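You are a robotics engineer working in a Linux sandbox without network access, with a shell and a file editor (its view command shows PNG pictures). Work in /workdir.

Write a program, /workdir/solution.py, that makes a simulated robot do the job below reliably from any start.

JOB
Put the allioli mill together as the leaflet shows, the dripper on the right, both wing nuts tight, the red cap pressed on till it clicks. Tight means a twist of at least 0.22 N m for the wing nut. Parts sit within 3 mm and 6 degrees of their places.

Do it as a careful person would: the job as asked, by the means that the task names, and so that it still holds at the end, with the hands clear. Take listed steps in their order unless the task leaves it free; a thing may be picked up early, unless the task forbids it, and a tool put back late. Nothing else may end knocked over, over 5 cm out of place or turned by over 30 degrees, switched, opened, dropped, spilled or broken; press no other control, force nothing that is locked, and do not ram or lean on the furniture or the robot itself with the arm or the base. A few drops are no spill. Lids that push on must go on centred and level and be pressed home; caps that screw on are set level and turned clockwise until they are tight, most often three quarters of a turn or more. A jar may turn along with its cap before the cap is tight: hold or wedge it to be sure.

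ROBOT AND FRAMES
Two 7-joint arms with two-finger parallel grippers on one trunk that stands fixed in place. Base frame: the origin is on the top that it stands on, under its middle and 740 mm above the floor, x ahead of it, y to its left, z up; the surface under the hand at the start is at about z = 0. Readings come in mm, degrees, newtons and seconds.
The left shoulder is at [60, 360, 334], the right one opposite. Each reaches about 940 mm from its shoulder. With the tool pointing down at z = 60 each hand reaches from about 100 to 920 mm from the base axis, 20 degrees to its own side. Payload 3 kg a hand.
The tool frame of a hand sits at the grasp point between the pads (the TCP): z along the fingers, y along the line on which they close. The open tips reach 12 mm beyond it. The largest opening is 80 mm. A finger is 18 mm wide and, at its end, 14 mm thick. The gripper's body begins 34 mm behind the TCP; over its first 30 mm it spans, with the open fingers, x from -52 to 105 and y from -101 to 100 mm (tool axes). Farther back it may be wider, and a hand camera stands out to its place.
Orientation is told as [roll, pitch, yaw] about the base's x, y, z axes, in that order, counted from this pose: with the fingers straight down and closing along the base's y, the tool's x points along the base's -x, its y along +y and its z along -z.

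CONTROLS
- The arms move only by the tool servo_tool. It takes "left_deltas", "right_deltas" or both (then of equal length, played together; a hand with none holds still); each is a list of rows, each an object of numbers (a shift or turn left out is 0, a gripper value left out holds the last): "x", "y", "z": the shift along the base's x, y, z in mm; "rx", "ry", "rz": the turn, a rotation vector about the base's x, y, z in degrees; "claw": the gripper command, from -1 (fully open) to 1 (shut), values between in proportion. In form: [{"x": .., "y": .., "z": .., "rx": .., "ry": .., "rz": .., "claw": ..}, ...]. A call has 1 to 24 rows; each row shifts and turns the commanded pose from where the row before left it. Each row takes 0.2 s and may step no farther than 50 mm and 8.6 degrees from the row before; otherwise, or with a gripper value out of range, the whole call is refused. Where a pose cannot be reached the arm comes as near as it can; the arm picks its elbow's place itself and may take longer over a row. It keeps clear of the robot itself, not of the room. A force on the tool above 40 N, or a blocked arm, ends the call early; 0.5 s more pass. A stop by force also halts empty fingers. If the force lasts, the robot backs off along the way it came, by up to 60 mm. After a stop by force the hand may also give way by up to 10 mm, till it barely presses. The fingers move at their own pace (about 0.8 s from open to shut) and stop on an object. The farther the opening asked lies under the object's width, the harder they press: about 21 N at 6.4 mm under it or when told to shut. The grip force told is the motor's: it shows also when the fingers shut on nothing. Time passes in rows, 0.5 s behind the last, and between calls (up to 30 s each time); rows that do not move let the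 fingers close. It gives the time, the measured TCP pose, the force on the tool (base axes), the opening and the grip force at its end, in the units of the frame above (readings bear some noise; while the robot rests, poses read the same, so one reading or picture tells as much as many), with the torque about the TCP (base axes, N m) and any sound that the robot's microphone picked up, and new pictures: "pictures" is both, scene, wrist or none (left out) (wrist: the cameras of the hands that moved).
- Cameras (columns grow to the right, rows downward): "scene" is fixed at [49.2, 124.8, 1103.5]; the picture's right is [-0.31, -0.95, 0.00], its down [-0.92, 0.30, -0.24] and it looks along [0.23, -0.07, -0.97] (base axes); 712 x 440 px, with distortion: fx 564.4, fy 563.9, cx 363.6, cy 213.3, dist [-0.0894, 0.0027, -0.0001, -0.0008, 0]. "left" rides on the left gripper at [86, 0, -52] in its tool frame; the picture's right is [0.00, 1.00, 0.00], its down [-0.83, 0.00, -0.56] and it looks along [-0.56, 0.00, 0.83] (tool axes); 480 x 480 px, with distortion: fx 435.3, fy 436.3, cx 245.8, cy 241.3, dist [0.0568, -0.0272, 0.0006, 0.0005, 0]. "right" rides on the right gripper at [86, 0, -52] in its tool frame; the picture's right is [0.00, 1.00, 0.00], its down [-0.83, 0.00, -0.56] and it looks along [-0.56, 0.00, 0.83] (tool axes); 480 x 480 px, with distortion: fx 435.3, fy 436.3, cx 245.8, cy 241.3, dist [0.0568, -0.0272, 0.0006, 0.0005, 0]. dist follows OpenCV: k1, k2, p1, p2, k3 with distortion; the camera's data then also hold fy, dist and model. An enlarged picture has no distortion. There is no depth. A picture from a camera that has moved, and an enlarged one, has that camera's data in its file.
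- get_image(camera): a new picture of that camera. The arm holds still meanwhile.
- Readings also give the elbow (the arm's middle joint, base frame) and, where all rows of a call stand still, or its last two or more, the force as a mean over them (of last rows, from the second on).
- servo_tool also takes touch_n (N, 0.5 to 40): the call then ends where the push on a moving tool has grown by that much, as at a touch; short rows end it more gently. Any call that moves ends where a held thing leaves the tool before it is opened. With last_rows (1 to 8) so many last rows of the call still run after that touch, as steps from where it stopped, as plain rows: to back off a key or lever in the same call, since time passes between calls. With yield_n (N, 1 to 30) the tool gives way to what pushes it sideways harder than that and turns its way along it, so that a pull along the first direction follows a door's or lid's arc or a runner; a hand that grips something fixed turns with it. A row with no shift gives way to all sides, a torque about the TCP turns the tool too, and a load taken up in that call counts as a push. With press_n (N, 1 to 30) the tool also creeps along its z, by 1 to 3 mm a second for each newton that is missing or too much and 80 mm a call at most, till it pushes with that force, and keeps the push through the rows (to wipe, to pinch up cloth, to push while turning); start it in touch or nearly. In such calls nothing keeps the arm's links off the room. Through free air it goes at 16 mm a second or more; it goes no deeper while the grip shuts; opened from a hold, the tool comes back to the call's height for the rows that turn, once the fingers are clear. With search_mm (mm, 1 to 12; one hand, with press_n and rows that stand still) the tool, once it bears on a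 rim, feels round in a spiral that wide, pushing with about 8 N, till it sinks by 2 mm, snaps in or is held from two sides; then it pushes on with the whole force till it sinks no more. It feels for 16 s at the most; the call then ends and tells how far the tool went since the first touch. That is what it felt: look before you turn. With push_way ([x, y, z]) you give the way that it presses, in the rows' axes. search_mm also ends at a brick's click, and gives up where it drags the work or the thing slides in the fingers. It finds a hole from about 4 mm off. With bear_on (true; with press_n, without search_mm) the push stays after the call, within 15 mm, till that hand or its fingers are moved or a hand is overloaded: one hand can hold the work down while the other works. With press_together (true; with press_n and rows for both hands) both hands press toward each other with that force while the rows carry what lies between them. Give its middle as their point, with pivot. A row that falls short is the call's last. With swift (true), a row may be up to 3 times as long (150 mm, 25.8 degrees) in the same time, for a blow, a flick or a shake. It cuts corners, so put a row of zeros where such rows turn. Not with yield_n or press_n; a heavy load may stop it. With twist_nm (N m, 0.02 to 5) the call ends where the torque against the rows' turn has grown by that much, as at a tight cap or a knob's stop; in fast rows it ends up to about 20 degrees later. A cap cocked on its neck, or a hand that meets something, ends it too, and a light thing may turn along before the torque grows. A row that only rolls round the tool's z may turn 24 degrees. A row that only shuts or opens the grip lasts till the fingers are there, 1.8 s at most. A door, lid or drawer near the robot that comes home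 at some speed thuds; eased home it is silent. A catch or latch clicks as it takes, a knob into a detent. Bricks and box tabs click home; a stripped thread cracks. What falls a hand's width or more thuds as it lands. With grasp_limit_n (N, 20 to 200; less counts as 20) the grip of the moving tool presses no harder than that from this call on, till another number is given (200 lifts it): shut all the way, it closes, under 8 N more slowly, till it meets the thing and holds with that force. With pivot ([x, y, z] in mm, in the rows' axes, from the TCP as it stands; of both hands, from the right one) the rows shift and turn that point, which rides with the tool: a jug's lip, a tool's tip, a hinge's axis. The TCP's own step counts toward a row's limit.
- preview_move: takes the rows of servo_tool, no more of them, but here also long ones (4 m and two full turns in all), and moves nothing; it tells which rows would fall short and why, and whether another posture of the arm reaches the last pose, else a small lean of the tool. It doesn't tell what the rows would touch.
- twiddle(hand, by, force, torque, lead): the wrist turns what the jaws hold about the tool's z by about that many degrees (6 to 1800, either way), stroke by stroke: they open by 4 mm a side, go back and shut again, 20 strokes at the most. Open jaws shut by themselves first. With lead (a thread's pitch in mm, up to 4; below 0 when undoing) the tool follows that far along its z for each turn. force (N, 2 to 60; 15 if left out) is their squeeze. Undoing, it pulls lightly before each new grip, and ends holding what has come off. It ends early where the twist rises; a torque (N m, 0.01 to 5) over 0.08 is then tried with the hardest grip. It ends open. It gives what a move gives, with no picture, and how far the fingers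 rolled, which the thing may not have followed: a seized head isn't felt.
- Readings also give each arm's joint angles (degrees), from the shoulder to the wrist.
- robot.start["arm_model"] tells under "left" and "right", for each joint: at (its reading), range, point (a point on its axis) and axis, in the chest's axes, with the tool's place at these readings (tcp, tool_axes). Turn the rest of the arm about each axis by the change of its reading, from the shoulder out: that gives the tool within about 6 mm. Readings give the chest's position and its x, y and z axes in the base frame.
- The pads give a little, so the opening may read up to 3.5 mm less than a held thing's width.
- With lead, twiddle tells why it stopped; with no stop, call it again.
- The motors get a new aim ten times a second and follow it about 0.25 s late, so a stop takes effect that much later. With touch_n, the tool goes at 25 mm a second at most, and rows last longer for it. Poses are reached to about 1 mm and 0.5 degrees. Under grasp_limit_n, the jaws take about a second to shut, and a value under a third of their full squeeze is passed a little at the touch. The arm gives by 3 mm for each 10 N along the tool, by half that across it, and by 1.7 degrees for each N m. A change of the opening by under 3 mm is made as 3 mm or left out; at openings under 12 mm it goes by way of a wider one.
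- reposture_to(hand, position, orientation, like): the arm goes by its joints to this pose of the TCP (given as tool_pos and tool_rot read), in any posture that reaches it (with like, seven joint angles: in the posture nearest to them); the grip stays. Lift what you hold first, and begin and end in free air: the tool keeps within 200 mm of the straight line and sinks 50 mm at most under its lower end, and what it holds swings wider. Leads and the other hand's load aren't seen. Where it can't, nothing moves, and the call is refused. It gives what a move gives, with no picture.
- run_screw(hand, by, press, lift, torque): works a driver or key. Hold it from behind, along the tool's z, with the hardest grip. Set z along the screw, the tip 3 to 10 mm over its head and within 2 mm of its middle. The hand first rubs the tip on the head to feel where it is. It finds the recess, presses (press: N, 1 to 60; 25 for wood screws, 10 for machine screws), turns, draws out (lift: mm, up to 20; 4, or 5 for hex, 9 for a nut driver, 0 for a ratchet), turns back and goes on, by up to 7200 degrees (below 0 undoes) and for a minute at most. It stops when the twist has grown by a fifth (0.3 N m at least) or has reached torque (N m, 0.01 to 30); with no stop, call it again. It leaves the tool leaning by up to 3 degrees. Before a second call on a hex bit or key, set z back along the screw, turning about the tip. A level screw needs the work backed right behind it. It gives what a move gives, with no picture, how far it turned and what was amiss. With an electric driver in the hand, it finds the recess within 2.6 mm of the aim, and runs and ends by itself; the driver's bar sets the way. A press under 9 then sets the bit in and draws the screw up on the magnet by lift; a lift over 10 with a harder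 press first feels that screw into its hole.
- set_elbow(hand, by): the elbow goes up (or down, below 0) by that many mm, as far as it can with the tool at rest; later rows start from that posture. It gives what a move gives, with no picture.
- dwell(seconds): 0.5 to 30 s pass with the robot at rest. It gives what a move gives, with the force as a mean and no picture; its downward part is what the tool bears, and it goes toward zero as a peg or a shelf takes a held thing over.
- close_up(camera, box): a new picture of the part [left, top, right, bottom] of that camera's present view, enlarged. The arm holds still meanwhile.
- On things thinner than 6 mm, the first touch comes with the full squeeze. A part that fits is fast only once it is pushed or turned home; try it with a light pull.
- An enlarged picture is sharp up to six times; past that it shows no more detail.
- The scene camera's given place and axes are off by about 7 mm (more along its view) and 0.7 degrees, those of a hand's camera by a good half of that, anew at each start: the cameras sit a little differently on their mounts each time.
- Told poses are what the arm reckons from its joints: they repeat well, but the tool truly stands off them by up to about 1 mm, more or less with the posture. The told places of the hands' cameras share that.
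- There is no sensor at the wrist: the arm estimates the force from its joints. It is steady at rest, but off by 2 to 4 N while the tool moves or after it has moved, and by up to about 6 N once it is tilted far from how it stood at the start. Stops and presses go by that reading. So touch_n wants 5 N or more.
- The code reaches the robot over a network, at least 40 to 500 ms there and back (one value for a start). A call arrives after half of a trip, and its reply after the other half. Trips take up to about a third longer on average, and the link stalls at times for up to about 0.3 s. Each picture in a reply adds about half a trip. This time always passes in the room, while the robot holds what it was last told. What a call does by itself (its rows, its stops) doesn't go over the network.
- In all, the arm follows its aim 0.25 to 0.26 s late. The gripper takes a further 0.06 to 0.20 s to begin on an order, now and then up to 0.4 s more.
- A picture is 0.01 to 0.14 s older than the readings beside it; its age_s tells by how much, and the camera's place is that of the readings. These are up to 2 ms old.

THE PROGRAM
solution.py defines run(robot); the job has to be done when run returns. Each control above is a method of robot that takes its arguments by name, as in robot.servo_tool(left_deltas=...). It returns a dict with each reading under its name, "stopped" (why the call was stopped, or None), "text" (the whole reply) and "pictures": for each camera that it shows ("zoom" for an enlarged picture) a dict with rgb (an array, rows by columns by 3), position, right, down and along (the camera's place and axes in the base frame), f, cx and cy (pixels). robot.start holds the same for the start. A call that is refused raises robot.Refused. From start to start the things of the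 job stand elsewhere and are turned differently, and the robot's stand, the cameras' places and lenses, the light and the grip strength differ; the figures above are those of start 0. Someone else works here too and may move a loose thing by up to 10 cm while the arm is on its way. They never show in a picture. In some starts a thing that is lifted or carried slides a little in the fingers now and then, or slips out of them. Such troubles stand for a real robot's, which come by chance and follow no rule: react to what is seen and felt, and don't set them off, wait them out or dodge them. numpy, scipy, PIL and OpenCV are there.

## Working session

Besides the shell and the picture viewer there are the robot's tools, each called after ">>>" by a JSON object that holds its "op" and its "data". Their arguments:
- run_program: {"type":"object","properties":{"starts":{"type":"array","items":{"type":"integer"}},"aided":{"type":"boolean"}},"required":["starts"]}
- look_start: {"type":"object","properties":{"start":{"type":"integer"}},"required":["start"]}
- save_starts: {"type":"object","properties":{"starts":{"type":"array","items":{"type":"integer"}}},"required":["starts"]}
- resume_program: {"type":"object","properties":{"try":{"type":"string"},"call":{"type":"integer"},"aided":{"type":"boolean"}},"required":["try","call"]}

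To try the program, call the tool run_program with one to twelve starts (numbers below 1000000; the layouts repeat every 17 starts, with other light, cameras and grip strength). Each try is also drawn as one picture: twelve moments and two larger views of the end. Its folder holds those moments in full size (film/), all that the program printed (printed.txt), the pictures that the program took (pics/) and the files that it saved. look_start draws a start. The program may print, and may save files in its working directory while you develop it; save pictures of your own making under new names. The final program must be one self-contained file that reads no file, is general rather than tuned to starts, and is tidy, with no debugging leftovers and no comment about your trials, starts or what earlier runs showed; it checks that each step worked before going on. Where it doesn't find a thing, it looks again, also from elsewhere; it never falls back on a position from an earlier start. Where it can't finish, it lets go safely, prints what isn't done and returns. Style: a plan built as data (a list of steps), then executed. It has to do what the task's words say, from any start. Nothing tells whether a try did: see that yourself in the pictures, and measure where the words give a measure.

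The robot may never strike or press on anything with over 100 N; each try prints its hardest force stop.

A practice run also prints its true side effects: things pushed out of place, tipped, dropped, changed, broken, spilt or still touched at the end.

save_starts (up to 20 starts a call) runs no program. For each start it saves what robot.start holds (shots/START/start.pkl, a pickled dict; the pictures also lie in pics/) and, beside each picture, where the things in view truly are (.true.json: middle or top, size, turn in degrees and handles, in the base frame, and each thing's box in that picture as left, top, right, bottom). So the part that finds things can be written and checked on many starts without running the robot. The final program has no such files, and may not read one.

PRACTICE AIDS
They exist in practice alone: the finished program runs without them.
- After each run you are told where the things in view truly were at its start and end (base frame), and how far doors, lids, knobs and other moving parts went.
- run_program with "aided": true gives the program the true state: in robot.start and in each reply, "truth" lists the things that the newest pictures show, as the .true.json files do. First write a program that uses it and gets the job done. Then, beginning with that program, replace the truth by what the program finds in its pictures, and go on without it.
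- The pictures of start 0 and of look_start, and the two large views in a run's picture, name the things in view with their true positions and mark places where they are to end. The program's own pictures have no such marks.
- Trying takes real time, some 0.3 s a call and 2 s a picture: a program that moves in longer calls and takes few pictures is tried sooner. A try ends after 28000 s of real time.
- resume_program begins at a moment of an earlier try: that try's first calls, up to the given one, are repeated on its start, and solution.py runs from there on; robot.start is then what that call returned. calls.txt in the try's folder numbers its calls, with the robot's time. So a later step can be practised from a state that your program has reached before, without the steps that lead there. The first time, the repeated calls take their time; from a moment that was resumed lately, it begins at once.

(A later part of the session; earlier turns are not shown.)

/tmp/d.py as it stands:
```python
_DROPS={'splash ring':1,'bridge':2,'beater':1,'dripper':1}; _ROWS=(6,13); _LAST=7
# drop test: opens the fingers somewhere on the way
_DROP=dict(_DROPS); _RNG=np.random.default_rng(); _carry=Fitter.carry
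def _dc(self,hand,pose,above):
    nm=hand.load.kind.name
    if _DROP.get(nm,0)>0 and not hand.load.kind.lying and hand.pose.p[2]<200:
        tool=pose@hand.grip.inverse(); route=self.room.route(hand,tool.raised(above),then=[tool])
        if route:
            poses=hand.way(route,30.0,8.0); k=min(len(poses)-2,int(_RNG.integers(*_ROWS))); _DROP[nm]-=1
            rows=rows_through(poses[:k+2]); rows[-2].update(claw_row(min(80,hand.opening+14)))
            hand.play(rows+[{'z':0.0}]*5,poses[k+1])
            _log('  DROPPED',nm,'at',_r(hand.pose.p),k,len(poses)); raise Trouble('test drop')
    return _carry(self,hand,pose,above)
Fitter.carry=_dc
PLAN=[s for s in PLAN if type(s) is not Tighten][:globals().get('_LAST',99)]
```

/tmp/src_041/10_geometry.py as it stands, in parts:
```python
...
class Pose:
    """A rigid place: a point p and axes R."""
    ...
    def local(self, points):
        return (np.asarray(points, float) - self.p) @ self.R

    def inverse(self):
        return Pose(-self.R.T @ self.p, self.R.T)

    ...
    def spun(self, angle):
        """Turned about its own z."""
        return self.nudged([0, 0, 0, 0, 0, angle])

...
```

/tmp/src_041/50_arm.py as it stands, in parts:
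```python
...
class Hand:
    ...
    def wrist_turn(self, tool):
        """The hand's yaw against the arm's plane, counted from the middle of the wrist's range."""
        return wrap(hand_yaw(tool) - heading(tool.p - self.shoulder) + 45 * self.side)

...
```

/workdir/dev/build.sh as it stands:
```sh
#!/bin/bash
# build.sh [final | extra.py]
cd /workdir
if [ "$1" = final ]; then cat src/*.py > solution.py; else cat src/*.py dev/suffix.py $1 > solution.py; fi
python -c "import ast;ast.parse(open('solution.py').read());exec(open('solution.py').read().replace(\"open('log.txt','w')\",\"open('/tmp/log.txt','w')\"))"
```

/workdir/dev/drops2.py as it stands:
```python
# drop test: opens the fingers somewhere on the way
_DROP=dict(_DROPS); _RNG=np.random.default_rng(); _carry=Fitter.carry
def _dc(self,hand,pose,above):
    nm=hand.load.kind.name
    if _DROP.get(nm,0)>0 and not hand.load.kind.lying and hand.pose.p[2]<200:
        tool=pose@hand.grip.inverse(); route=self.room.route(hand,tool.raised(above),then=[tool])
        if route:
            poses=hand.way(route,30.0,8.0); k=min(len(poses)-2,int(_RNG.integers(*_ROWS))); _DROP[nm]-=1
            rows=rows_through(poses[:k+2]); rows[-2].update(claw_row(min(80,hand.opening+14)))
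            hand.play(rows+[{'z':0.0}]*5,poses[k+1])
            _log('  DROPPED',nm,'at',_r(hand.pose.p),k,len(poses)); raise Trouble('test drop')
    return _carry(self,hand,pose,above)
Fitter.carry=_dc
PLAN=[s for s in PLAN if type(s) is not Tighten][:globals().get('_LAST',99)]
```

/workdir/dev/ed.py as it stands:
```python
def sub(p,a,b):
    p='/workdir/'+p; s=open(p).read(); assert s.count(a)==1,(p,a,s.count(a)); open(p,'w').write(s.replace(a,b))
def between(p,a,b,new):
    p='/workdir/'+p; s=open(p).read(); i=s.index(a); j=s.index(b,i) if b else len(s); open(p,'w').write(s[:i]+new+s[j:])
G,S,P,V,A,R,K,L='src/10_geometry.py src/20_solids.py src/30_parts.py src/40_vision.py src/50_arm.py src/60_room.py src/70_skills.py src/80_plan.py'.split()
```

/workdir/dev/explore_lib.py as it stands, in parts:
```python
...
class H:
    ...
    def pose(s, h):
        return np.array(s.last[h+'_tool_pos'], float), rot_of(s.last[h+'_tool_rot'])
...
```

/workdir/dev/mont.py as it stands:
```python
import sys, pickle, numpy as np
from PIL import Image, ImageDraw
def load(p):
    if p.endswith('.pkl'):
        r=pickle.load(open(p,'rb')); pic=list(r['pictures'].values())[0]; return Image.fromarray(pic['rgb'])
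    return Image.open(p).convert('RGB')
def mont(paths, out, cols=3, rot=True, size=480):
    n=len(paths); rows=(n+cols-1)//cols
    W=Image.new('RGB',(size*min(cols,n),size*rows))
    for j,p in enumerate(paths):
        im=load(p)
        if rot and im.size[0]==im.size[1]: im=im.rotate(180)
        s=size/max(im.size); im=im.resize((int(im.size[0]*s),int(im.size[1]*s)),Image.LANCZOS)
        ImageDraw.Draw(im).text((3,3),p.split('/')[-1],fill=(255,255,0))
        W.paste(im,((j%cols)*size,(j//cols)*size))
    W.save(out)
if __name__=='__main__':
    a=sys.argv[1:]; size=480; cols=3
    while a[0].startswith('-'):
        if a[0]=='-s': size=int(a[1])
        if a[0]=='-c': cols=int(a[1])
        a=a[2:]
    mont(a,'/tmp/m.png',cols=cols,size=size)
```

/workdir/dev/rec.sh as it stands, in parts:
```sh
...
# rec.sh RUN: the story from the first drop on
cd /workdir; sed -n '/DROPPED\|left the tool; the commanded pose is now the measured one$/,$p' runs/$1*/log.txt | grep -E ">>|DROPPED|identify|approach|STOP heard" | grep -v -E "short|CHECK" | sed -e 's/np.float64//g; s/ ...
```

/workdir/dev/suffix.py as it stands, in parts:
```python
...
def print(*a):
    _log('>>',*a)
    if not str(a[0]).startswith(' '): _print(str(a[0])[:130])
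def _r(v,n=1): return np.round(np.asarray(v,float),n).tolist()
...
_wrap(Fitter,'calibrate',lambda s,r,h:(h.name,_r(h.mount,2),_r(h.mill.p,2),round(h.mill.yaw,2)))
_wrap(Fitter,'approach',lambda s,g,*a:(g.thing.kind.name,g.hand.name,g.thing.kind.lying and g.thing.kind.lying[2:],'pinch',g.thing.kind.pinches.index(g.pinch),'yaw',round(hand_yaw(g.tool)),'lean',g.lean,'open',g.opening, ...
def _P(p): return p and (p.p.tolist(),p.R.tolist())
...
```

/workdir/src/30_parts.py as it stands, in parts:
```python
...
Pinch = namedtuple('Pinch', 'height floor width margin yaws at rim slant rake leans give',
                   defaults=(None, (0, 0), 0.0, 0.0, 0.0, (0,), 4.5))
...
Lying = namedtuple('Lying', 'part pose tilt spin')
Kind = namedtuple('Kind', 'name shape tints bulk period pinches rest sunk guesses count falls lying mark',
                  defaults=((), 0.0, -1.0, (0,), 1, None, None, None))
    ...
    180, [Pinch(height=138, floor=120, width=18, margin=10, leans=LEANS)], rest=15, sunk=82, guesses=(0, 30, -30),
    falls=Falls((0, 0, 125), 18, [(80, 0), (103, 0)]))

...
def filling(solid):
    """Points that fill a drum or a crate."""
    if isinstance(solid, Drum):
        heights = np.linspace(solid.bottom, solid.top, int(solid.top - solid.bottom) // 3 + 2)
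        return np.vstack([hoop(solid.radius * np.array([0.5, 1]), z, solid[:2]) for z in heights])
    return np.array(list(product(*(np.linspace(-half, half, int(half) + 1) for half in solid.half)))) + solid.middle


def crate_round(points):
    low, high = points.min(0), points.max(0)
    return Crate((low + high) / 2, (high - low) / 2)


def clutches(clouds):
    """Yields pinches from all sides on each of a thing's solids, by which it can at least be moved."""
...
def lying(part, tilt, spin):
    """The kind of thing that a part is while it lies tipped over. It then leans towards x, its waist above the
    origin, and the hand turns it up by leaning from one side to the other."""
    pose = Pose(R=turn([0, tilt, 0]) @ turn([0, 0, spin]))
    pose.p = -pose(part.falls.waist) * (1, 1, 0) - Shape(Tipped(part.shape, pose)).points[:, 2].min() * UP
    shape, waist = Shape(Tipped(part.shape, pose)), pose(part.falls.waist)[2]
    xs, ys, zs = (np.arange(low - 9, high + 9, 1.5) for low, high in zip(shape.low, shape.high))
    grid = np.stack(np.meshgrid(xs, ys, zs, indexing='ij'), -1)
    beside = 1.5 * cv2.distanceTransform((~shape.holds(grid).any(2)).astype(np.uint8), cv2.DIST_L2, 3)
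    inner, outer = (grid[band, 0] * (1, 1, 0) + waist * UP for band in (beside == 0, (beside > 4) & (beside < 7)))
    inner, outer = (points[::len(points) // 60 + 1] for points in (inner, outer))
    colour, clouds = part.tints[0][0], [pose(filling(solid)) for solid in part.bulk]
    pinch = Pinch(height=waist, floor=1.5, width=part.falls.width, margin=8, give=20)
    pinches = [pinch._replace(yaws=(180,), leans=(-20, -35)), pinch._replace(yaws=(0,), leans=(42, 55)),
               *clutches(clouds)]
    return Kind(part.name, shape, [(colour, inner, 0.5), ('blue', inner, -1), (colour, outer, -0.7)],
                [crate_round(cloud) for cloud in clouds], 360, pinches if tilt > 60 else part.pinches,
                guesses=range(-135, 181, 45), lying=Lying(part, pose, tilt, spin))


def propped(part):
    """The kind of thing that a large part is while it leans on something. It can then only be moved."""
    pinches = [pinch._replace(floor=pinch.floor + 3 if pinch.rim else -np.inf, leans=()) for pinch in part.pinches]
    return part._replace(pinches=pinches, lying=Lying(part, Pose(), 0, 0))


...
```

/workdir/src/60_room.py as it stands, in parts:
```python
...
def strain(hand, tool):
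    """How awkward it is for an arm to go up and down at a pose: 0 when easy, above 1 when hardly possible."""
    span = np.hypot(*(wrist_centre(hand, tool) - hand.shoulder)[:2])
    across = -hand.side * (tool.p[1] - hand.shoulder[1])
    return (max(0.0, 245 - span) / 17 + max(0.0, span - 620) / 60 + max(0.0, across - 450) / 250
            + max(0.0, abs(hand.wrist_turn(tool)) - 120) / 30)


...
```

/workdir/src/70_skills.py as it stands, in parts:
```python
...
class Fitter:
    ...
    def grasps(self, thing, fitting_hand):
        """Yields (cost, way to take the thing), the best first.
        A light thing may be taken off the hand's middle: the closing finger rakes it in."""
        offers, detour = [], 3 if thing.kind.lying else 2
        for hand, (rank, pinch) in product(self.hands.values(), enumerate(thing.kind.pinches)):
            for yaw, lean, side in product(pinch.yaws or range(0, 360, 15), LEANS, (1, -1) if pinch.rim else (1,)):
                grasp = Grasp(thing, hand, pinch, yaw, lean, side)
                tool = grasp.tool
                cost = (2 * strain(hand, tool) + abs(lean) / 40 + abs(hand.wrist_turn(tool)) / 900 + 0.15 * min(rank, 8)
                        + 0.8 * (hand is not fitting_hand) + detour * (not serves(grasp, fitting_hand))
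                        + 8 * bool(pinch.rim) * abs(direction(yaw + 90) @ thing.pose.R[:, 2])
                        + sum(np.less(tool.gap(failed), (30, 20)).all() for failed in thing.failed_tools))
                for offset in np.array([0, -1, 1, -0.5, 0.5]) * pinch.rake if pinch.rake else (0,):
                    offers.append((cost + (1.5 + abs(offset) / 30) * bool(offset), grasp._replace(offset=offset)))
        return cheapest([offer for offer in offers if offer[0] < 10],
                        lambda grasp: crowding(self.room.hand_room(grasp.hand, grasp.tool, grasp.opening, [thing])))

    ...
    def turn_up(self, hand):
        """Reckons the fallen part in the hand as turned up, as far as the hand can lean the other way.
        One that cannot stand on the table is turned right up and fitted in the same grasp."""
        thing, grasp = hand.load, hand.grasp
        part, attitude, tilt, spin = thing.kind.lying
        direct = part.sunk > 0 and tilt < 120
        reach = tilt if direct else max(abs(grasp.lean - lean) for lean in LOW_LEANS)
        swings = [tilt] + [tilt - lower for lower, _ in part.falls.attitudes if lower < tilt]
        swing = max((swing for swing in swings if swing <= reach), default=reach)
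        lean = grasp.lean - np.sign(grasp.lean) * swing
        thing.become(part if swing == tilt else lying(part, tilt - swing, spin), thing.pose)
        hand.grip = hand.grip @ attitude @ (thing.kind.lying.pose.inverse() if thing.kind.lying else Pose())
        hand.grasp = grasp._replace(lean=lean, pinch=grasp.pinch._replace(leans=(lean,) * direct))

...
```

```bash
cd /workdir && python - <<'E'
exec(open('/workdir/dev/ed.py').read())
between(P,"    colour, clouds = part.tints","def propped","""    colour, clouds = part.tints[0][0], [pose(filling(solid)) for solid in part.bulk]
    period, yaws = (0, range(0, 360, 30)) if tilt == 180 and not part.period else (360, [0])
    pinch = Pinch(height=waist, floor=1.5, width=part.falls.width, margin=8, give=20)
    pinches = [pinch._replace(yaws=[yaw + 180 for yaw in yaws], leans=(-20, -35)),
               pinch._replace(yaws=yaws, leans=(42, 55)),
               *sorted(clutches(clouds), key=lambda clutch: clutch.width + np.hypot(*clutch.at))]
    return Kind(part.name, shape, [(colour, inner, 0.5), ('blue', inner, -1), (colour, outer, -0.7)],
                [crate_round(cloud) for cloud in clouds], period, pinches if tilt > 60 else part.pinches,
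                guesses=range(0, period + 1, 45)[:8], lying=Lying(part, pose, tilt, spin))


""")
sub(P,"guesses=range(0, period + 1, 45)[:8]","guesses=range(-135, 181, 45) if period else (0,)")
sub(K,"""        hand.grip = hand.grip @ attitude @ (thing.kind.lying.pose.inverse() if thing.kind.lying else Pose())
""","""        upright = hand.grip.spun(grasp.yaw - 180 * (grasp.lean < 0)) @ attitude
        hand.grip = upright @ thing.kind.lying.pose.inverse() if thing.kind.lying else upright
""")
sub(K,"""                cost = (2 * strain(hand, tool) + abs(lean) / 40 + abs(hand.wrist_turn(tool)) / 900 + 0.15 * min(rank, 8)
""","""                cost = (2 * strain(hand, tool) + abs(lean) / 40 + abs(hand.wrist_turn(tool)) / 900
                        + 1.2 * rank / max(8, len(thing.kind.pinches))
""")
s=open('dev/suffix.py').read().replace("g.thing.kind.pinches.index(g.pinch)","[q is g.pinch for q in g.thing.kind.pinches].index(True),g.yaw,round(g.pinch.width),_r(g.pinch.at,0)"); open('dev/suffix.py','w').write(s)
s=open('dev/drops2.py').read().replace("if type(s) is not Tighten]","if type(s) is not Tighten and not any(w in s.name for w in globals().get('_SKIP',()))]"); open('dev/drops2.py','w').write(s)
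E
echo "_DROPS={'beater':1,'dripper':2,'crank':1}; _ROWS=(3,11); _SKIP=('nut','cap','left','lid')" > /tmp/d.py; cat dev/drops2.py >> /tmp/d.py; dev/build.sh /tmp/d.py;  OMP_NUM_THREADS=1 OPENBLAS_NUM_THREADS=1 timeout 560 python dev/mc.py 80 'right wing nut' 'dripper lid' 'red cap'
```

```text
right wing nut 7 of 72 t 2.9/6.1 5(180)@392,-128:hold14 8(180)@363,-305:hold1 10(180)@316,-125:base1 35(90)@225,1:base2 51(90)@314,-26:base4 54(90)@566,-150:leaf1 57(90)@368,-156:hold1
dripper lid 1 of 72 t 2.3/5.8 6(180)@299,-132:base2
red cap 5 of 72 t 1.9/6.7 10(None)@375,-16:base1 16(180)@376,-93:base2 53(None)@132,-426:foot1 74(90)@149,-328:foot2 75(180)@375,-67:base1
```

>>> {"op": "run_program", "data": {"starts": [221,222,223,225,226,228], "aided": true}}

```text
start 221: the program ran to its end; ended at 711 s after 365 calls; force stops 0; side effects: none; picture: runs/042_start221/film.png
truly, at the start (base frame, mm): small yellow mortar middle [292.0, 303.0, 31.0], turned -114.0 degrees; splash ring middle [233.0, 464.0, 13.0], turned -101.0 degrees; mill bridge middle [431.0, 369.0, 21.0], turned -94.0 degrees; amber oil dripper middle [392.0, -64.0, 47.0], turned -89.0 degrees; dripper lid middle [287.0, -132.0, 12.0], turned -102.0 degrees; beater middle [393.0, -149.0, 97.0], turned -89.0 degrees; green crank middle [190.0, -218.0, 20.0], turned -143.0 degrees; wing nut middle [262.0, -73.0, 11.0], turned -87.0 degrees; wing nut middle [201.0, -9.0, 11.0], turned -55.0 degrees; red hub cap middle [277.0, -184.0, 9.0], turned -87.0 degrees; allioli mill leaflet middle [588.0, 101.0, 133.0], turned -92.0 degrees; beater holder middle [393.0, -109.0, 49.0], turned -89.0 degrees; bridge rest middle [431.0, 369.0, 7.0], turned -94.0 degrees
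truly, at the end (base frame, mm): small yellow mortar middle [300.0, 100.0, 49.0], turned -144.0 degrees; splash ring middle [301.0, 100.0, 86.0], turned 167.0 degrees; mill bridge middle [301.0, 101.0, 113.0], turned -90.0 degrees; amber oil dripper middle [301.0, 65.0, 129.0], turned -44.0 degrees; dripper lid middle [287.0, -132.0, 12.0], turned -102.0 degrees; beater middle [301.0, 101.0, 119.0], turned 179.0 degrees; green crank middle [301.0, 126.0, 198.0], turned -91.0 degrees; wing nut middle [262.0, -73.0, 11.0], turned -87.0 degrees; wing nut middle [201.0, -9.0, 11.0], turned -55.0 degrees; red hub cap middle [277.0, -184.0, 9.0], turned -87.0 degrees
beater: test drop
dripper: test drop
dripper: test drop
dripper: the fingers met something beside the dripper
dripper: the fingers met something beside the dripper
crank: test drop
The mill is put together.

start 222: the program ran to its end; ended at 596 s after 305 calls; force stops 0; side effects: none; picture: runs/042_start222/film.png
truly, at the start (base frame, mm): small yellow mortar middle [189.0, 196.0, 31.0], turned -85.0 degrees; splash ring middle [424.0, 368.0, 13.0], turned -77.0 degrees; mill bridge middle [375.0, 191.0, 21.0], turned -56.0 degrees; amber oil dripper middle [452.0, -174.0, 47.0], turned -118.0 degrees; dripper lid middle [320.0, -280.0, 12.0], turned -88.0 degrees; beater middle [413.0, -249.0, 97.0], turned -118.0 degrees; green crank middle [335.0, -400.0, 20.0], turned -98.0 degrees; wing nut middle [236.0, -196.0, 11.0], turned -94.0 degrees; wing nut middle [185.0, -104.0, 11.0], turned -44.0 degrees; red hub cap middle [225.0, -324.0, 9.0], turned -76.0 degrees; allioli mill leaflet middle [625.0, 46.0, 133.0], turned -90.0 degrees; bridge rest middle [375.0,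 191.0, 7.0], turned -56.0 degrees; beater holder middle [431.0, -214.0, 49.0], turned -118.0 degrees
truly, at the end (base frame, mm): small yellow mortar middle [300.0, 0.0, 49.0], turned -85.0 degrees; splash ring middle [300.0, -1.0, 86.0], turned -123.0 degrees; mill bridge middle [300.0, 0.0, 113.0], turned -90.0 degrees; amber oil dripper middle [301.0, -36.0, 129.0], turned -103.0 degrees; dripper lid middle [320.0, -280.0, 12.0], turned -88.0 degrees; beater middle [300.0, 0.0, 119.0], turned -91.0 degrees; green crank middle [300.0, 26.0, 198.0], turned -91.0 degrees; wing nut middle [236.0, -196.0, 11.0], turned -94.0 degrees; wing nut middle [185.0, -104.0, 11.0], turned -44.0 degrees; red hub cap middle [225.0, -324.0, 9.0], turned -76.0 degrees
beater: test drop
dripper: test drop
dripper: test drop
crank: test drop
The mill is put together.

start 223: the program ran to its end; ended at 576 s after 339 calls; force stops 0; side effects: none; picture: runs/042_start223/film.png
truly, at the start (base frame, mm): small yellow mortar middle [203.0, 205.0, 31.0], turned -86.0 degrees; splash ring middle [277.0, 366.0, 13.0], turned -86.0 degrees; mill bridge middle [423.0, 317.0, 21.0], turned -93.0 degrees; amber oil dripper middle [417.0, -235.0, 47.0], turned -87.0 degrees; dripper lid middle [306.0, -265.0, 12.0], turned -96.0 degrees; beater middle [422.0, -320.0, 97.0], turned -87.0 degrees; green crank middle [242.0, -388.0, 20.0], turned -106.0 degrees; wing nut middle [252.0, -227.0, 11.0], turned -80.0 degrees; wing nut middle [202.0, -157.0, 11.0], turned -77.0 degrees; red hub cap middle [188.0, -327.0, 9.0], turned -84.0 degrees; allioli mill leaflet middle [590.0, 20.0, 133.0], turned -88.0 degrees; beater holder middle [419.0, -280.0, 49.0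], turned -87.0 degrees; bridge rest middle [423.0, 317.0, 7.0], turned -93.0 degrees
truly, at the end (base frame, mm): small yellow mortar middle [299.0, 0.0, 49.0], turned -86.0 degrees; splash ring middle [300.0, 0.0, 86.0], turned -146.0 degrees; mill bridge middle [300.0, 1.0, 113.0], turned -90.0 degrees; amber oil dripper middle [301.0, -35.0, 129.0], turned -56.0 degrees; dripper lid middle [306.0, -265.0, 12.0], turned -96.0 degrees; beater middle [300.0, 1.0, 119.0], turned -90.0 degrees; green crank middle [300.0, 27.0, 198.0], turned -90.0 degrees; wing nut middle [252.0, -227.0, 11.0], turned -80.0 degrees; wing nut middle [202.0, -157.0, 11.0], turned -77.0 degrees; red hub cap middle [188.0, -327.0, 9.0], turned -84.0 degrees
beater: test drop
dripper: test drop
dripper: test drop
crank: test drop
crank: the right hand was stopped: stopped in row 5 (right hand): the held thing left the tool; the commanded pose is now the meas
The mill is put together.

start 225: the program ran to its end; ended at 687 s after 347 calls; force stops 0; side effects: none; picture: runs/042_start225/film.png
truly, at the start (base frame, mm): small yellow mortar middle [269.0, 182.0, 31.0], turned -86.0 degrees; splash ring middle [331.0, 390.0, 13.0], turned -57.0 degrees; mill bridge middle [468.0, 299.0, 21.0], turned -87.0 degrees; amber oil dripper middle [430.0, -215.0, 47.0], turned -88.0 degrees; dripper lid middle [326.0, -267.0, 12.0], turned -105.0 degrees; beater middle [433.0, -300.0, 97.0], turned -88.0 degrees; green crank middle [328.0, -372.0, 20.0], turned -143.0 degrees; wing nut middle [146.0, -89.0, 11.0], turned -108.0 degrees; wing nut middle [242.0, -211.0, 11.0], turned -37.0 degrees; red hub cap middle [176.0, -325.0, 9.0], turned -98.0 degrees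; beater holder middle [431.0, -260.0, 49.0], turned -88.0 degrees; allioli mill leaflet middle [610.0, -56.0, 133.0], turned -92.0 degrees; bridge rest middle [468.0, 299.0, 7.0], turned -87.0 degrees
truly, at the end (base frame, mm): small yellow mortar middle [300.0, 0.0, 49.0], turned -85.0 degrees; splash ring middle [300.0, 0.0, 86.0], turned -118.0 degrees; mill bridge middle [300.0, 0.0, 113.0], turned -90.0 degrees; amber oil dripper middle [299.0, -36.0, 129.0], turned -57.0 degrees; dripper lid middle [333.0, -261.0, 12.0], turned -93.0 degrees; beater middle [300.0, 0.0, 119.0], turned -89.0 degrees; green crank middle [300.0, 26.0, 198.0], turned -89.0 degrees; wing nut middle [146.0, -89.0, 11.0], turned -108.0 degrees; wing nut middle [242.0, -211.0, 11.0], turned -37.0 degrees; red hub cap middle [176.0, -325.0, 9.0], turned -98.0 degrees
beater: test drop
dripper: test drop
dripper: test drop
crank: the crank is not between the fingers
crank: test drop
The mill is put together.

start 226: the program ran to its end; ended at 497 s after 283 calls; force stops 0; side effects: none; picture: runs/042_start226/film.png
truly, at the start (base frame, mm): small yellow mortar middle [222.0, 189.0, 31.0], turned -60.0 degrees; splash ring middle [251.0, 387.0, 13.0], turned -127.0 degrees; mill bridge middle [457.0, 294.0, 21.0], turned -98.0 degrees; amber oil dripper middle [454.0, -99.0, 47.0], turned -85.0 degrees; dripper lid middle [301.0, -288.0, 12.0], turned -81.0 degrees; beater middle [462.0, -183.0, 97.0], turned -85.0 degrees; green crank middle [370.0, -369.0, 20.0], turned -107.0 degrees; wing nut middle [191.0, -103.0, 11.0], turned -137.0 degrees; wing nut middle [363.0, -208.0, 11.0], turned -50.0 degrees; red hub cap middle [292.0, -233.0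, 9.0], turned -64.0 degrees; allioli mill leaflet middle [619.0, 2.0, 133.0], turned -91.0 degrees; beater holder middle [458.0, -144.0, 49.0], turned -85.0 degrees; bridge rest middle [457.0, 294.0, 7.0], turned -98.0 degrees
truly, at the end (base frame, mm): small yellow mortar middle [299.0, 0.0, 49.0], turned -44.0 degrees; splash ring middle [299.0, 0.0, 86.0], turned 171.0 degrees; mill bridge middle [300.0, 0.0, 113.0], turned -90.0 degrees; amber oil dripper middle [300.0, -35.0, 129.0], turned -163.0 degrees; dripper lid middle [301.0, -288.0, 12.0], turned -81.0 degrees; beater middle [299.0, 0.0, 119.0], turned -90.0 degrees; green crank middle [299.0, 26.0, 198.0], turned -90.0 degrees; wing nut middle [191.0, -103.0, 11.0], turned -137.0 degrees; wing nut middle [363.0, -208.0, 11.0], turned -50.0 degrees; red hub cap middle [292.0, -233.0, 9.0], turned -64.0 degrees
beater: test drop
dripper: test drop
crank: test drop
The mill is put together.

start 228: the program ran to its end; ended at 622 s after 329 calls; force stops 0; side effects: none; picture: runs/042_start228/film.png
truly, at the start (base frame, mm): small yellow mortar middle [241.0, 199.0, 31.0], turned -106.0 degrees; splash ring middle [312.0, 388.0, 13.0], turned -112.0 degrees; mill bridge middle [434.0, 250.0, 21.0], turned -89.0 degrees; amber oil dripper middle [453.0, -183.0, 47.0], turned -101.0 degrees; dripper lid middle [328.0, -157.0, 12.0], turned -73.0 degrees; beater middle [438.0, -266.0, 97.0], turned -101.0 degrees; green crank middle [392.0, -395.0, 20.0], turned -93.0 degrees; wing nut middle [145.0, -67.0, 11.0], turned -100.0 degrees; wing nut middle [357.0, -220.0, 11.0], turned -81.0 degrees; red hub cap middle [362.0, -271.0, 9.0], turned -127.0 degrees;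 allioli mill leaflet middle [613.0, -35.0, 133.0], turned -90.0 degrees; beater holder middle [445.0, -227.0, 49.0], turned -101.0 degrees; bridge rest middle [434.0, 250.0, 7.0], turned -89.0 degrees
truly, at the end (base frame, mm): small yellow mortar middle [300.0, 0.0, 49.0], turned -121.0 degrees; splash ring middle [300.0, 0.0, 86.0], turned -83.0 degrees; mill bridge middle [301.0, 1.0, 113.0], turned -90.0 degrees; amber oil dripper middle [301.0, -34.0, 129.0], turned -54.0 degrees; dripper lid middle [334.0, -137.0, 12.0], turned -71.0 degrees; beater middle [301.0, 2.0, 119.0], turned 0.0 degrees; green crank middle [302.0, 27.0, 198.0], turned -90.0 degrees; wing nut middle [145.0, -67.0, 11.0], turned -100.0 degrees; wing nut middle [356.0, -221.0, 11.0], turned -74.0 degrees; red hub cap middle [362.0, -271.0, 9.0], turned -127.0 degrees
beater: test drop
dripper: test drop
dripper: test drop
crank: test drop
The mill is put together.
```

```bash
cd /workdir && for r in 221 228 222 225; do echo == $r; sed -n '/DROPPED/,$p' runs/042_start$r/log.txt | grep -E ">>|DROPPED|approach|TRUTH" | grep -v -E "short|test drop" | sed -e 's/np.float64//g; s/, /,/g; s/  */ /g; s/.pinch.,/p/; s/.yaw.,/y/; s/.lean.,/l/; s/.open.,//' | cut -c1-150 | head -22; done; python - <<'E'
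import json,glob
for f in glob.glob('/workdir/shots/3/pics/*.true.json')[:1]:
    for t in json.load(open(f))['things']:
        if t['name']=='beater': print(t)
E
```

```text
== 221
[132 175] DROPPED beater at [394.0,-149.4,304.7] 5 18
[133 176] TRUTH []
[141 216] approach ('beater','right',None,p0,75,18,[0.0,0.0],y75,l0,38,'room 8.0 strain 0.00') 5.5s
[158 240] >> CHECK [ 0.1 -0.2 0.2] 0.2 -0.2
[158 240] >> dripper
[165 250] approach ('dripper','right',None,p0,90,40,[0.0,0.0],y90,l0,56,'room 25.0 strain 0.00') 1.8s
[173 259] DROPPED dripper at [392.3,-64.3,184.8] 10 18
[174 260] TRUTH []
[182 294] approach ('dripper','right',None,p0,90,40,[0.0,0.0],y90,l0,56,'room 25.0 strain 0.00') 4.0s
[193 307] DROPPED dripper at [331.5,20.5,265.1] 10 17
[194 308] TRUTH [('ripper',[381.0,-3.0,23.0],-91.0,95)]
[202 352] approach ('dripper','right',(90,0),p9,150,40,[-36.0,7.0],y-203,l-20,(49.94498016163037),'room 4.4 strain 0.00') 9.0s
[205 357] >> dripper: the fingers met something beside the dripper
[207 360] TRUTH [('ripper',[381.0,-3.0,23.0],-91.0,95)]
[215 405] approach ('dripper','right',(90,0),p7,120,60,[-11.0,-1.0],y-233,l-20,(69.96111314604997),'room 3.8 strain 0.00') 11.6s
[218 409] >> dripper: the fingers met something beside the dripper
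[220 412] TRUTH [('ripper',[381.0,-3.0,23.0],-91.0,95)]
[228 457] approach ('dripper','right',(90,0),p5,150,55,[-9.0,0.0],y-203,l0,(64.64101615137754),'room 2.3 strain 0.00') 14.6s
[251 513] approach ('dripper','right',(66,0),p3,30,54,[-8.0,0.0],y66,l0,(63.73024399361408),'room 7.0 strain 0.00') 3.8s
[273 562] approach ('dripper','right',(66,0),p1,0,40,[0.0,0.0],y19,l55,56,'room 5.9 strain 0.00') 3.8s
[292 586] >> CHECK [ 0.3 -0.6 0.5] 0.1 0.1
[292 586] >> crank
== 228
[137 190] DROPPED beater at [388.8,-169.0,285.3] 9 19
[138 191] TRUTH [('beater',[306.0,-178.0,21.0],-94.0,78)]
[149 248] approach ('beater','right',(80,0),p20,150,47,[-88.0,0.0],y-34,l15,(57.2405147359454),'room 8.2 strain 0.00') 4.8s
[170 307] approach ('beater','right',(80,0),p0,180,18,[0.0,0.0],y-40,l-20,34,'room 14.4 strain 0.00') 4.9s
[182 321] set_e r 0 {'hand': 'right','by': 400} [438.0,-396.0,300.4] [0.0,-20.0,-40.5] F [-1.0,0.4,-2.4] Mz 0.16 op 17.3 [-160,38,157,160,-39,46,66] r
[196 342] >> CHECK [ 0.5 0.5 -0.4] 0.2 1.6
[196 342] >> dripper
[204 358] approach ('dripper','right',None,p0,45,40,[0.0,0.0],y45,l0,56,'room 25.0 strain 0.00') 1.4s
[212 368] DROPPED dripper at [454.4,-183.1,174.6] 3 19
[213 370] TRUTH []
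[221 396] approach ('dripper','right',None,p0,45,40,[0.0,0.0],y45,l0,56,'room 25.0 strain 0.00') 3.1s
[231 408] DROPPED dripper at [454.2,-182.8,239.3] 6 20
[232 410] TRUTH []
[240 435] approach ('dripper','right',None,p0,45,40,[0.0,0.0],y45,l0,56,'room 25.0 strain 0.00') 2.8s
[256 455] >> CHECK [ 0.5 -0.3 0.5] 0.3 0.0
[256 455] >> crank
[263 466] approach ('crank','right',None,p0,180,22,[0.0,0.0],y87,l0,38,'room 20.2 strain 0.00') 2.3s
[274 479] DROPPED crank at [391.4,-418.5,218.7] 7 26
[275 480] TRUTH [(' crank',[422.0,-434.0,11.0],-97.0,90)]
[283 523] approach ('crank','right',(90,-90),p1,0,19,[0.0,0.0],y-8,l42,35,'room 20.9 strain 0.00') 4.3s
[306 592] approach ('crank','right',None,p0,180,22,[0.0,0.0],y51,l0,38,'room 20.2 strain 0.00') 4.4s
[327 618] >> CHECK [0.5 0.5 0.6] 6.2 -0.1
== 222
[127 194] DROPPED beater at [412.5,-247.7,237.1] 3 18
[128 195] TRUTH []
[136 234] approach ('beater','right',None,p0,60,18,[0.0,0.0],y60,l0,38,'room 8.0 strain 0.00') 5.6s
[154 262] >> CHECK [-0.1 0.2 -0.7] 0.1 -0.1
[154 262] >> dripper
[161 274] approach ('dripper','right',None,p0,75,40,[0.0,0.0],y75,l0,56,'room 25.0 strain 0.00') 1.8s
[172 289] DROPPED dripper at [408.6,-133.7,265.2] 9 19
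[173 291] TRUTH []
[181 324] approach ('dripper','right',None,p0,75,40,[0.0,0.0],y75,l0,56,'room 25.0 strain 0.00') 2.7s
[189 336] DROPPED dripper at [452.3,-173.0,265.3] 7 19
[190 337] TRUTH []
[198 369] approach ('dripper','right',None,p0,75,40,[0.0,0.0],y75,l0,56,'room 25.0 strain 0.00') 3.4s
[218 396] >> CHECK [ 0.5 0. -0.2] 0.4 0.0
[218 396] >> crank
[225 407] approach ('crank','right',None,p1,15,19,[-49.0,0.0],y15,l15,35,'room 20.4 strain 0.00') 2.0s
[234 419] DROPPED crank at [366.3,-374.7,100.4] 5 15
[235 421] TRUTH [(' crank',[365.0,-417.0,11.0],-124.0,90)]
[243 467] approach ('crank','right',(90,-90),p0,180,19,[0.0,0.0],y-214,l-20,35,'room 25.0 strain 0.00') 4.1s
[264 534] approach ('crank','right',None,p1,45,19,[-49.0,0.0],y45,l0,35,'room 22.0 strain 0.00') 4.0s
[283 562] approach ('crank','right',None,p0,180,22,[0.0,0.0],y-62,l0,38,'room 20.2 strain 0.00') 2.1s
[303 591] >> CHECK [ 0.3 1.1 -0.2] 6.5 -0.7
[305 596] >> The mill is put together.
== 225
[129 173] DROPPED beater at [407.3,-247.0,284.9] 6 18
[130 174] TRUTH []
[138 213] approach ('beater','right',None,p0,60,18,[0.0,0.0],y60,l0,38,'room 8.0 strain 0.00') 5.9s
[156 237] >> CHECK [ 0. 0.8 -0.2] 0.1 0.5
[156 237] >> dripper
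[163 247] approach ('dripper','right',None,p0,60,40,[0.0,0.0],y60,l0,56,'room 25.0 strain 0.00') 1.5s
[173 259] DROPPED dripper at [412.7,-194.2,264.4] 8 20
[174 260] TRUTH []
[182 289] approach ('dripper','right',None,p0,60,40,[0.0,0.0],y60,l0,56,'room 25.0 strain 0.00') 2.5s
[190 299] DROPPED dripper at [429.6,-214.8,187.2] 4 20
[191 300] TRUTH []
[199 327] approach ('dripper','right',None,p0,60,40,[0.0,0.0],y60,l0,56,'room 25.0 strain 0.00') 2.7s
[217 348] >> CHECK [-0.3 -0.3 0.3] 0.6 0.4
[217 348] >> crank
[224 358] approach ('crank','right',None,p1,0,19,[-49.0,0.0],y0,l15,35,'room 7.8 strain 0.00') 1.5s
[229 363] >> crank: the crank is not between the fingers
[231 366] TRUTH []
[241 414] approach ('crank','left',None,p1,315,19,[-49.0,0.0],y-45,l-20,35,'room 18.7 strain 0.86') 5.7s
[250 425] DROPPED crank at [352.0,-303.9,140.8] 8 31
[251 426] TRUTH [(' crank',[284.0,-315.0,11.0],-112.0,90)]
[261 470] approach ('crank','right',(90,90),p10,240,20,[-23.0,49.0],y37,l30,(29.66025403784439),'room 19.1 strain 0.15') 3.8s
[282 534] approach ('crank','right',(90,90),p4,300,19,[-25.0,19.0],y-234,l0,(28.821152422706625),'room 25.0 strain 0.00') 4.0s
{'name': 'beater', 'centre': [459.0, -337.0, 97.0], 'size': [43.0, 43.0, 164.0], 'yaw': -100.0, 'tilt': 0, 'foot_top_z': [15.0, 179.0], 'box': [501, 130, 525, 160]}
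```

```bash
cd /workdir && sed -i 's/\[(80, 0), (103, 0)\]/[(80, 90), (103, 90)]/' src/30_parts.py && for r in 039_start208 038_start211 038_start212 041_start221 041_start223 041_start229 041_start230 041_start232 041_start225 038_start206; do echo == $r; grep -E -B1 -A14 ">> .*(held thing left|not seen in the hand)" runs/$r/log.txt | grep -E "STOP|identify|approach|fit f.*MORTAR" | head -3 | sed -e 's/np.float64//g; s/, /,/g; s/  */ /g; s/STOP.*//' | cut -c1-150; done
```

```text
== 039_start208
[ 66 106] servo l 22 [414.1,230.1,189.4] [-8.8,-0.1,-15.1] F [-0.9,1.4,-0.4] Mz 0.07 op 0.0 [19,-15,-1,159,15,36,-9] 
[ 70 110] identify i014 mortar (None,[424.0,260.8,0.0],0,0,0.92) 0s true [([425.0,263.0,31.0],0.0,-77.0,0)]
[ 71 110] identify i015 mortar (None,[424.6,260.9,0.0],0,0,0.79) 0s true [([425.0,263.0,31.0],0.0,-77.0,0)]
== 038_start211
[101 164] servo l 17 [434.0,263.3,129.4] [0.3,0.0,-88.8] F [-0.7,-1.4,-0.8] Mz -0.13 op 7.6 [20,-3,-6,159,-1,24,-74] 
[105 170] identify i025 bridge (None,[441.1,256.3,14.0],-77,0,0.86) 1s true []
[106 170] identify i026 bridge (None,[441.4,256.6,14.0],-77,0,0.97) 2s true []
== 038_start212
[275 577] servo r 20 [411.3,-324.6,287.8] [0.0,0.0,44.9] F [0.8,-1.3,-2.6] Mz 0.01 op 0.0 [3,-32,2,157,2,55,-40] 
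[279 581] identify i104 beater (None,[409.7,-322.8,15.0],85,0,0.89) 8s true []
[280 581] identify i105 beater (None,[410.2,-322.4,15.0],91,0,0.86) 5s true []
== 041_start221
[353 611] servo r 3 [401.9,-300.7,26.0] [-0.1,0.1,6.8] F [1.9,2.1,-0.5] Mz -0.1 op 0.0 
[360 619] identify i141 crank (None,[399.7,-303.1,0.0],-172,0,0.85) 55s true []
[361 619] identify i142 crank (None,[399.9,-302.5,0.0],-173,0,0.87) 21s true []
== 041_start223
[388 646] servo r 19 [439.4,-398.4,121.9] [-0.1,42.3,-31.3] F [-4.4,0.1,2.7] Mz -0.13 op 0.0 [5,18,-17,131,18,75,7] 
[393 650] identify i160 crank ((90,90),[293.0,-362.4,-0.2],-174,3,0.88) 51s true []
[394 650] identify i161 crank ((90,90),[292.3,-362.8,-0.0],-175,5,0.67) 21s true []
== 041_start229
[112 160] servo l 16 {'touch_n': 6.0} [299.4,12.9,120.8] [0.0,0.2,-89.9] F [-0.7,0.5,-0.2] Mz 0.15 op 51.8 [51,4,5,152,-1,24,-34] 
== 041_start230
[130 182] servo l 19 [370.0,-145.3,106.0] [-0.2,0.3,-17.5] F [1.2,-0.4,1.5] Mz -0.05 op 0.0 [61,27,-2,118,2,35,39] 
[138 193] identify i054 wing nut (None,[345.3,-152.1,0.0],166,0,0.88) 26s true []
[139 193] identify i055 wing nut (None,[345.5,-151.6,0.0],166,0,0.92) 14s true []
== 041_start232
[358 620] servo r 21 [259.7,-208.0,101.7] [0.1,30.4,49.7] F [-0.4,-0.8,-1.7] Mz 0.14 op 0.0 [15,-4,26,162,-4,51,-6] 
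[363 625] identify i147 crank ((90,90),[161.3,-217.1,-0.3],178,5,0.82) 28s true []
[364 625] identify i148 crank ((90,90),[161.5,-216.8,-0.6],178,4,0.79) 26s true []
== 041_start225
[128 166] servo r 22 [273.5,-246.5,190.4] [0.0,42.2,-10.6] F [-4.0,-0.9,1.3] Mz -0.11 op 0.0 [6,-15,10,158,19,77,14] 
[133 170] identify i054 wing nut ((125,90),[195.5,-216.1,-0.0],17,3,0.83) 24s true []
[134 170] identify i055 wing nut ((125,90),[195.9,-216.1,-0.4],18,2,0.86) 9s true []
== 038_start206
[206 369] servo l 24 [202.3,-171.6,153.3] [0.1,14.9,-92.8] F [1.5,-0.1,-0.3] Mz 0.12 op 0.0 [54,23,23,115,-15,59,-6] 
[212 378] identify i082 wing nut (None,[203.1,-173.8,0.0],110,0,0.89) 14s true []
[213 378] identify i083 wing nut (None,[203.5,-173.3,0.0],110,0,0.88) 10s true []
```

```bash
cd /workdir && sed -n '/>> bridge$/,/>> left wing nut/p' runs/041_start229/log.txt | sed -e 's/np.float64//g; s/, /,/g; s/  */ /g' | cut -c1-170 | tail -n +8 | head -48
```

```text
[ 93 136] approach ('bridge','left',None,'pinch',0,'yaw',-91,'lean',0,'open',70,'room 20.8 strain 0.00') 1.7s
[ 94 136] fit f026 BRIDGE p [433.9,233.9,14.0] yaw -91.3 tilt 0.0 d [0.5,-1.1,0.0] [0.0,0.0,0.0] sup 0.98 n 294
[ 94 136] fit f027 x p [433.9,233.9,14.0] yaw 88.7 tilt 0.0 d [0.0,-0.0,0.0] [0.0,0.0,-0.0] sup 0.00 n 44
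[ 95 138] servo l 4 {'touch_n': 8.0} [434.1,246.7,68.2] [-0.3,0.0,-91.1] F [-0.2,1.4,-1.0] Mz 0.14 op 69.7 
[ 96 140] servo l 8 {'touch_n': 8.0} [434.2,246.6,28.6] [0.0,-0.1,-91.4] F [0.1,1.4,-2.3] Mz 0.06 op 69.7 
[ 97 140] fit f028 BRIDGE p [434.2,234.2,14.0] yaw -91.4 tilt 0.0 d [-0.3,0.3,0.0] [0.0,0.0,-0.2] sup 0.59 n 124
[ 97 140] fit f029 x p [434.1,234.3,14.0] yaw 88.6 tilt 0.0 d [0.0,0.0,0.0] [0.0,0.0,0.0] sup 0.01 n 44
[ 98 142] servo l 1 [434.2,246.5,28.8] [0.0,-0.1,-91.4] F [0.2,1.5,-2.3] Mz 0.07 op 51.8 
[ 99 144] servo l 3 [434.3,246.7,40.7] [0.0,0.0,-91.4] F [2.2,0.9,-4.2] Mz -0.02 op 51.8 
[101 148] servo l 17 [298.5,12.1,160.5] [0.1,-0.1,-89.9] F [-0.3,1.7,-0.9] Mz 0.06 op 51.8 [52,-3,4,152,0,31,-35] 
[103 148] fit f030 BRIDGE p [298.7,-1.3,144.7] yaw -89.4 tilt 0.9 d [1.1,0.2,-1.0] [-0.2,-0.9,0.6] sup 0.45 n 222
[103 148] fit f031 x p [298.7,-1.3,144.7] yaw 90.6 tilt 0.9 d [-0.0,-0.0,0.0] [-0.0,0.0,-0.0] sup 0.00 n 88
[103 148] fit f032 BRIDGE p [297.7,-0.9,145.2] yaw -89.7 tilt 0.5 d [0.7,-0.9,-0.5] [-0.3,-0.4,0.2] sup 0.96 n 113
[103 148] fit f033 BRIDGE p [297.9,-0.3,145.4] yaw -89.9 tilt 0.3 d [-0.6,0.2,0.2] [0.5,0.5,-0.2] sup 0.47 n 220
[103 148] >> bridge: the bridge is not seen in the hand
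[103 148] RECOVER; last text: []
[104 150] servo l 1 [299.5,12.1,160.0] [0.0,-0.2,-89.9] F [-0.2,1.3,-1.9] Mz 0.09 op 51.8 
[105 151] servo l 4 {'touch_n': 15.0} [299.5,12.4,171.8] [0.0,-0.1,-89.9] F [-0.4,1.4,-2.8] Mz -0.12 op 51.8 
[107 153] servo l 4 [299.3,12.4,160.2] [0.0,-0.1,-89.9] F [-0.9,0.3,-2.2] Mz 0.07 op 51.8 
[109 153] fit f034 BRIDGE p [298.6,-0.3,145.1] yaw -89.7 tilt 0.4 d [0.4,-0.7,-0.3] [-0.1,-0.4,0.3] sup 0.94 n 225
[109 153] fit f035 x p [298.6,-0.3,145.1] yaw 90.3 tilt 0.4 d [-0.0,-0.0,-0.0] [0.0,0.0,0.0] sup 0.00 n 88
[109 153] fit f036 BRIDGE p [298.6,-0.3,145.1] yaw -89.7 tilt 0.4 d [0.5,-0.7,-0.3] [-0.2,-0.4,0.3] sup 0.95 n 113
[109 153] fit f037 BRIDGE p [298.6,-0.3,145.1] yaw -89.7 tilt 0.4 d [-0.0,-0.0,0.0] [0.0,-0.0,-0.0] sup 0.95 n 225
[109 153] fit f038 BASE p [298.6,0.1,-0.4] yaw -89.9 tilt 0.0 d [0.0,-0.5,0.0] [0.0,0.0,-0.0] sup 0.92 n 52
[110 155] servo l 2 [299.2,13.5,149.9] [0.1,0.4,-89.9] F [-1.3,1.1,-4.2] Mz 0.11 op 51.8 
[111 156] servo l 1 [299.4,12.2,149.6] [0.1,0.3,-89.9] F [-0.3,1.0,-4.7] Mz -0.01 op 51.8 
[112 160] servo l 16 {'touch_n': 6.0} [299.4,12.9,120.8] [0.0,0.2,-89.9] F [-0.7,0.5,-0.2] Mz 0.15 op 51.8 [51,4,5,152,-1,24,-34] STOP stopped in row 16 (left hand): touc
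[112 160] >> short 0.1
[113 161] servo l 1 [299.4,12.9,120.7] [0.0,0.3,-89.9] F [-0.2,0.2,-1.6] Mz 0.09 op 69.7 
[114 162] servo l 2 [299.2,12.8,135.7] [0.1,0.2,-89.9] F [0.7,0.1,-2.9] Mz -0.03 op 69.7 
[115 163] servo l 2 [299.0,12.4,180.5] [0.1,0.2,-89.9] F [-0.3,1.7,0.0] Mz 0.03 op 69.7 
[116 163] fit f039 BRIDGE p [298.4,-0.3,105.5] yaw -89.7 tilt 0.1 d [0.4,-0.2,-0.0] [-0.1,-0.1,0.2] sup 0.94 n 279
[116 163] fit f040 x p [298.4,-0.3,105.5] yaw 90.3 tilt 0.1 d [0.0,-0.0,-0.0] [0.0,-0.0,0.0] sup 0.00 n 44
[116 163] >> CHECK [-0.2 -0.4 -0. ] 0.1 0.2
[116 163] >> left wing nut
```

```bash
cd /workdir && python dev/mont.py -s 500 runs/041_start229/f032_BRIDGE.jpg runs/041_start229/f033_BRIDGE.jpg runs/041_start229/f037_BRIDGE.jpg; python - <<'E'
import pickle
for n in (33,37):
    d=pickle.load(open('/workdir/runs/041_start229/f%03d.pkl'%n,'rb'))
    for v in d['views']: print(n,v[0],{k:v[1][k] for k in v[1] if k in('f','cx','cy','age_s','position')})
E
```

```text
33 p031.png {'position': array([297.3,  99.6, 211.9]), 'f': 435.3, 'cx': 245.8, 'cy': 241.3, 'age_s': 0.12}
33 p032.png {'position': array([298.3,  99.7, 211.6]), 'f': 443.4, 'cx': 246.8, 'cy': 242.4, 'age_s': 0.113}
37 p033.png {'position': array([298.2, 100.1, 211.8]), 'f': 435.3, 'cx': 245.8, 'cy': 241.3, 'age_s': 0.116}
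37 p034.png {'position': array([298.2, 100.1, 211.9]), 'f': 443.4, 'cx': 246.8, 'cy': 242.4, 'age_s': 0.125}
```

View /tmp/m.png

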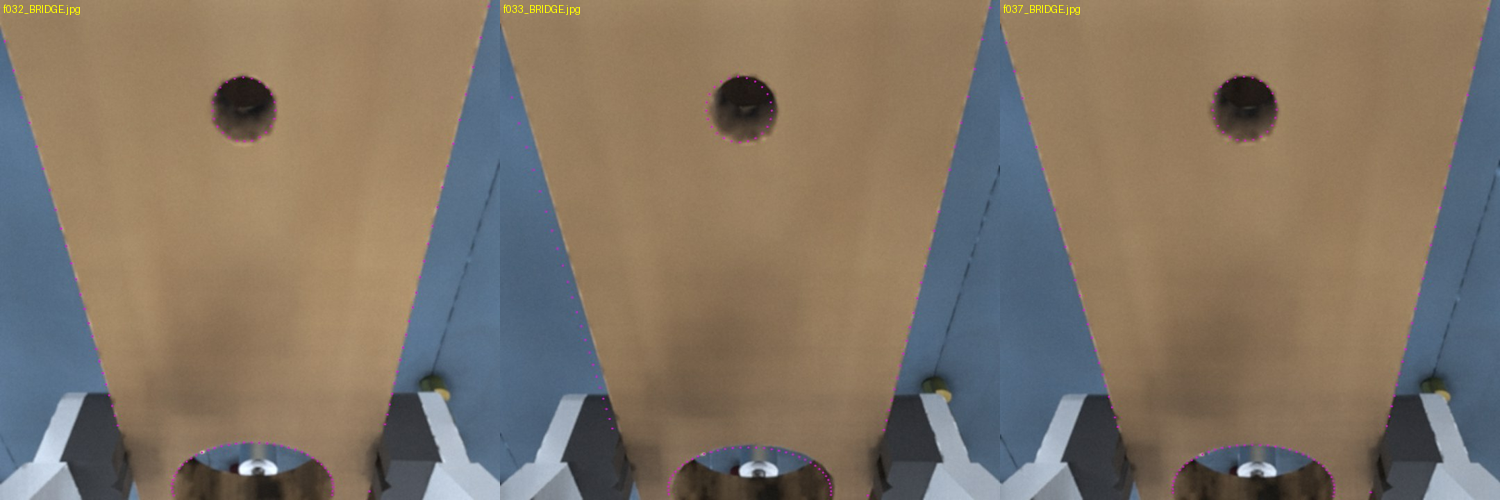

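```bash
cd /workdir && cat > /tmp/t2.py <<'E'
exec(open('/workdir/dev/lib.py').read())
allv=[];pair=[]
for run in sorted(glob.glob('/workdir/runs/041*')+glob.glob('/workdir/runs/038*')):
    seen={}
    for f in sorted(glob.glob(run+'/f*.pkl')):
        d=pickle.load(open(f,'rb'))
        for v in d['views']:
            seen[v[0]]=(Pose(v[3],v[4]).local(v[1]['position']),d['shape'],tuple(np.round(v[2],2)))
        if len(d['views'])==2: pair.append((round(np.linalg.norm(d['views'][0][1]['position']-d['views'][1][1]['position']),1),run[-3:],d['views'][0][0]))
    for mount in {s[2] for s in seen.values()}:
        P_=np.array([s[0] for s in seen.values() if s[2]==mount]); e=np.linalg.norm(P_-np.median(P_,0),axis=1); allv+=list(e)
allv=np.array(allv); print(len(allv),[(t,int((allv>t).sum())) for t in (0.2,0.3,0.5,0.8,1,1.5,2)])
pair=sorted(set(pair))[::-1]; print(len(pair),pair[:12])
E
python /tmp/t2.py | sed 's/np.float64//g'; grep -n -A3 "get_image" runs/041_start229/calls.txt | head -8
```

```text
1885 [(0.2, 1821), (0.3, 1709), (0.5, 1415), (0.8, 972), (1, 662), (1.5, 203), (2, 43)]
234 [((1.0), '229', 'p031.png'), ((0.9), '223', 'p051.png'), ((0.8), '208', 'p041.png'), ((0.6), '221', 'p089.png'), ((0.5), '227', 'p097.png'), ((0.4), '232', 'p091.png'), ((0.4), '226', 'p031.png'), ((0.4), '214', 'p019.png'), ((0.4), '209', 'p086.png'), ((0.4), '205', 'p025.png'), ((0.3), '232', 'p031.png'), ((0.3), '230', 'p031.png')]
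4:4 7.6 s get_image
5-5 10.3 s servo_tool
6:6 10.5 s get_image
7-7 13.1 s servo_tool
8:8 13.3 s get_image
9-9 15.5 s servo_tool
10:10 15.7 s get_image
11-11 17.8 s servo_tool
```

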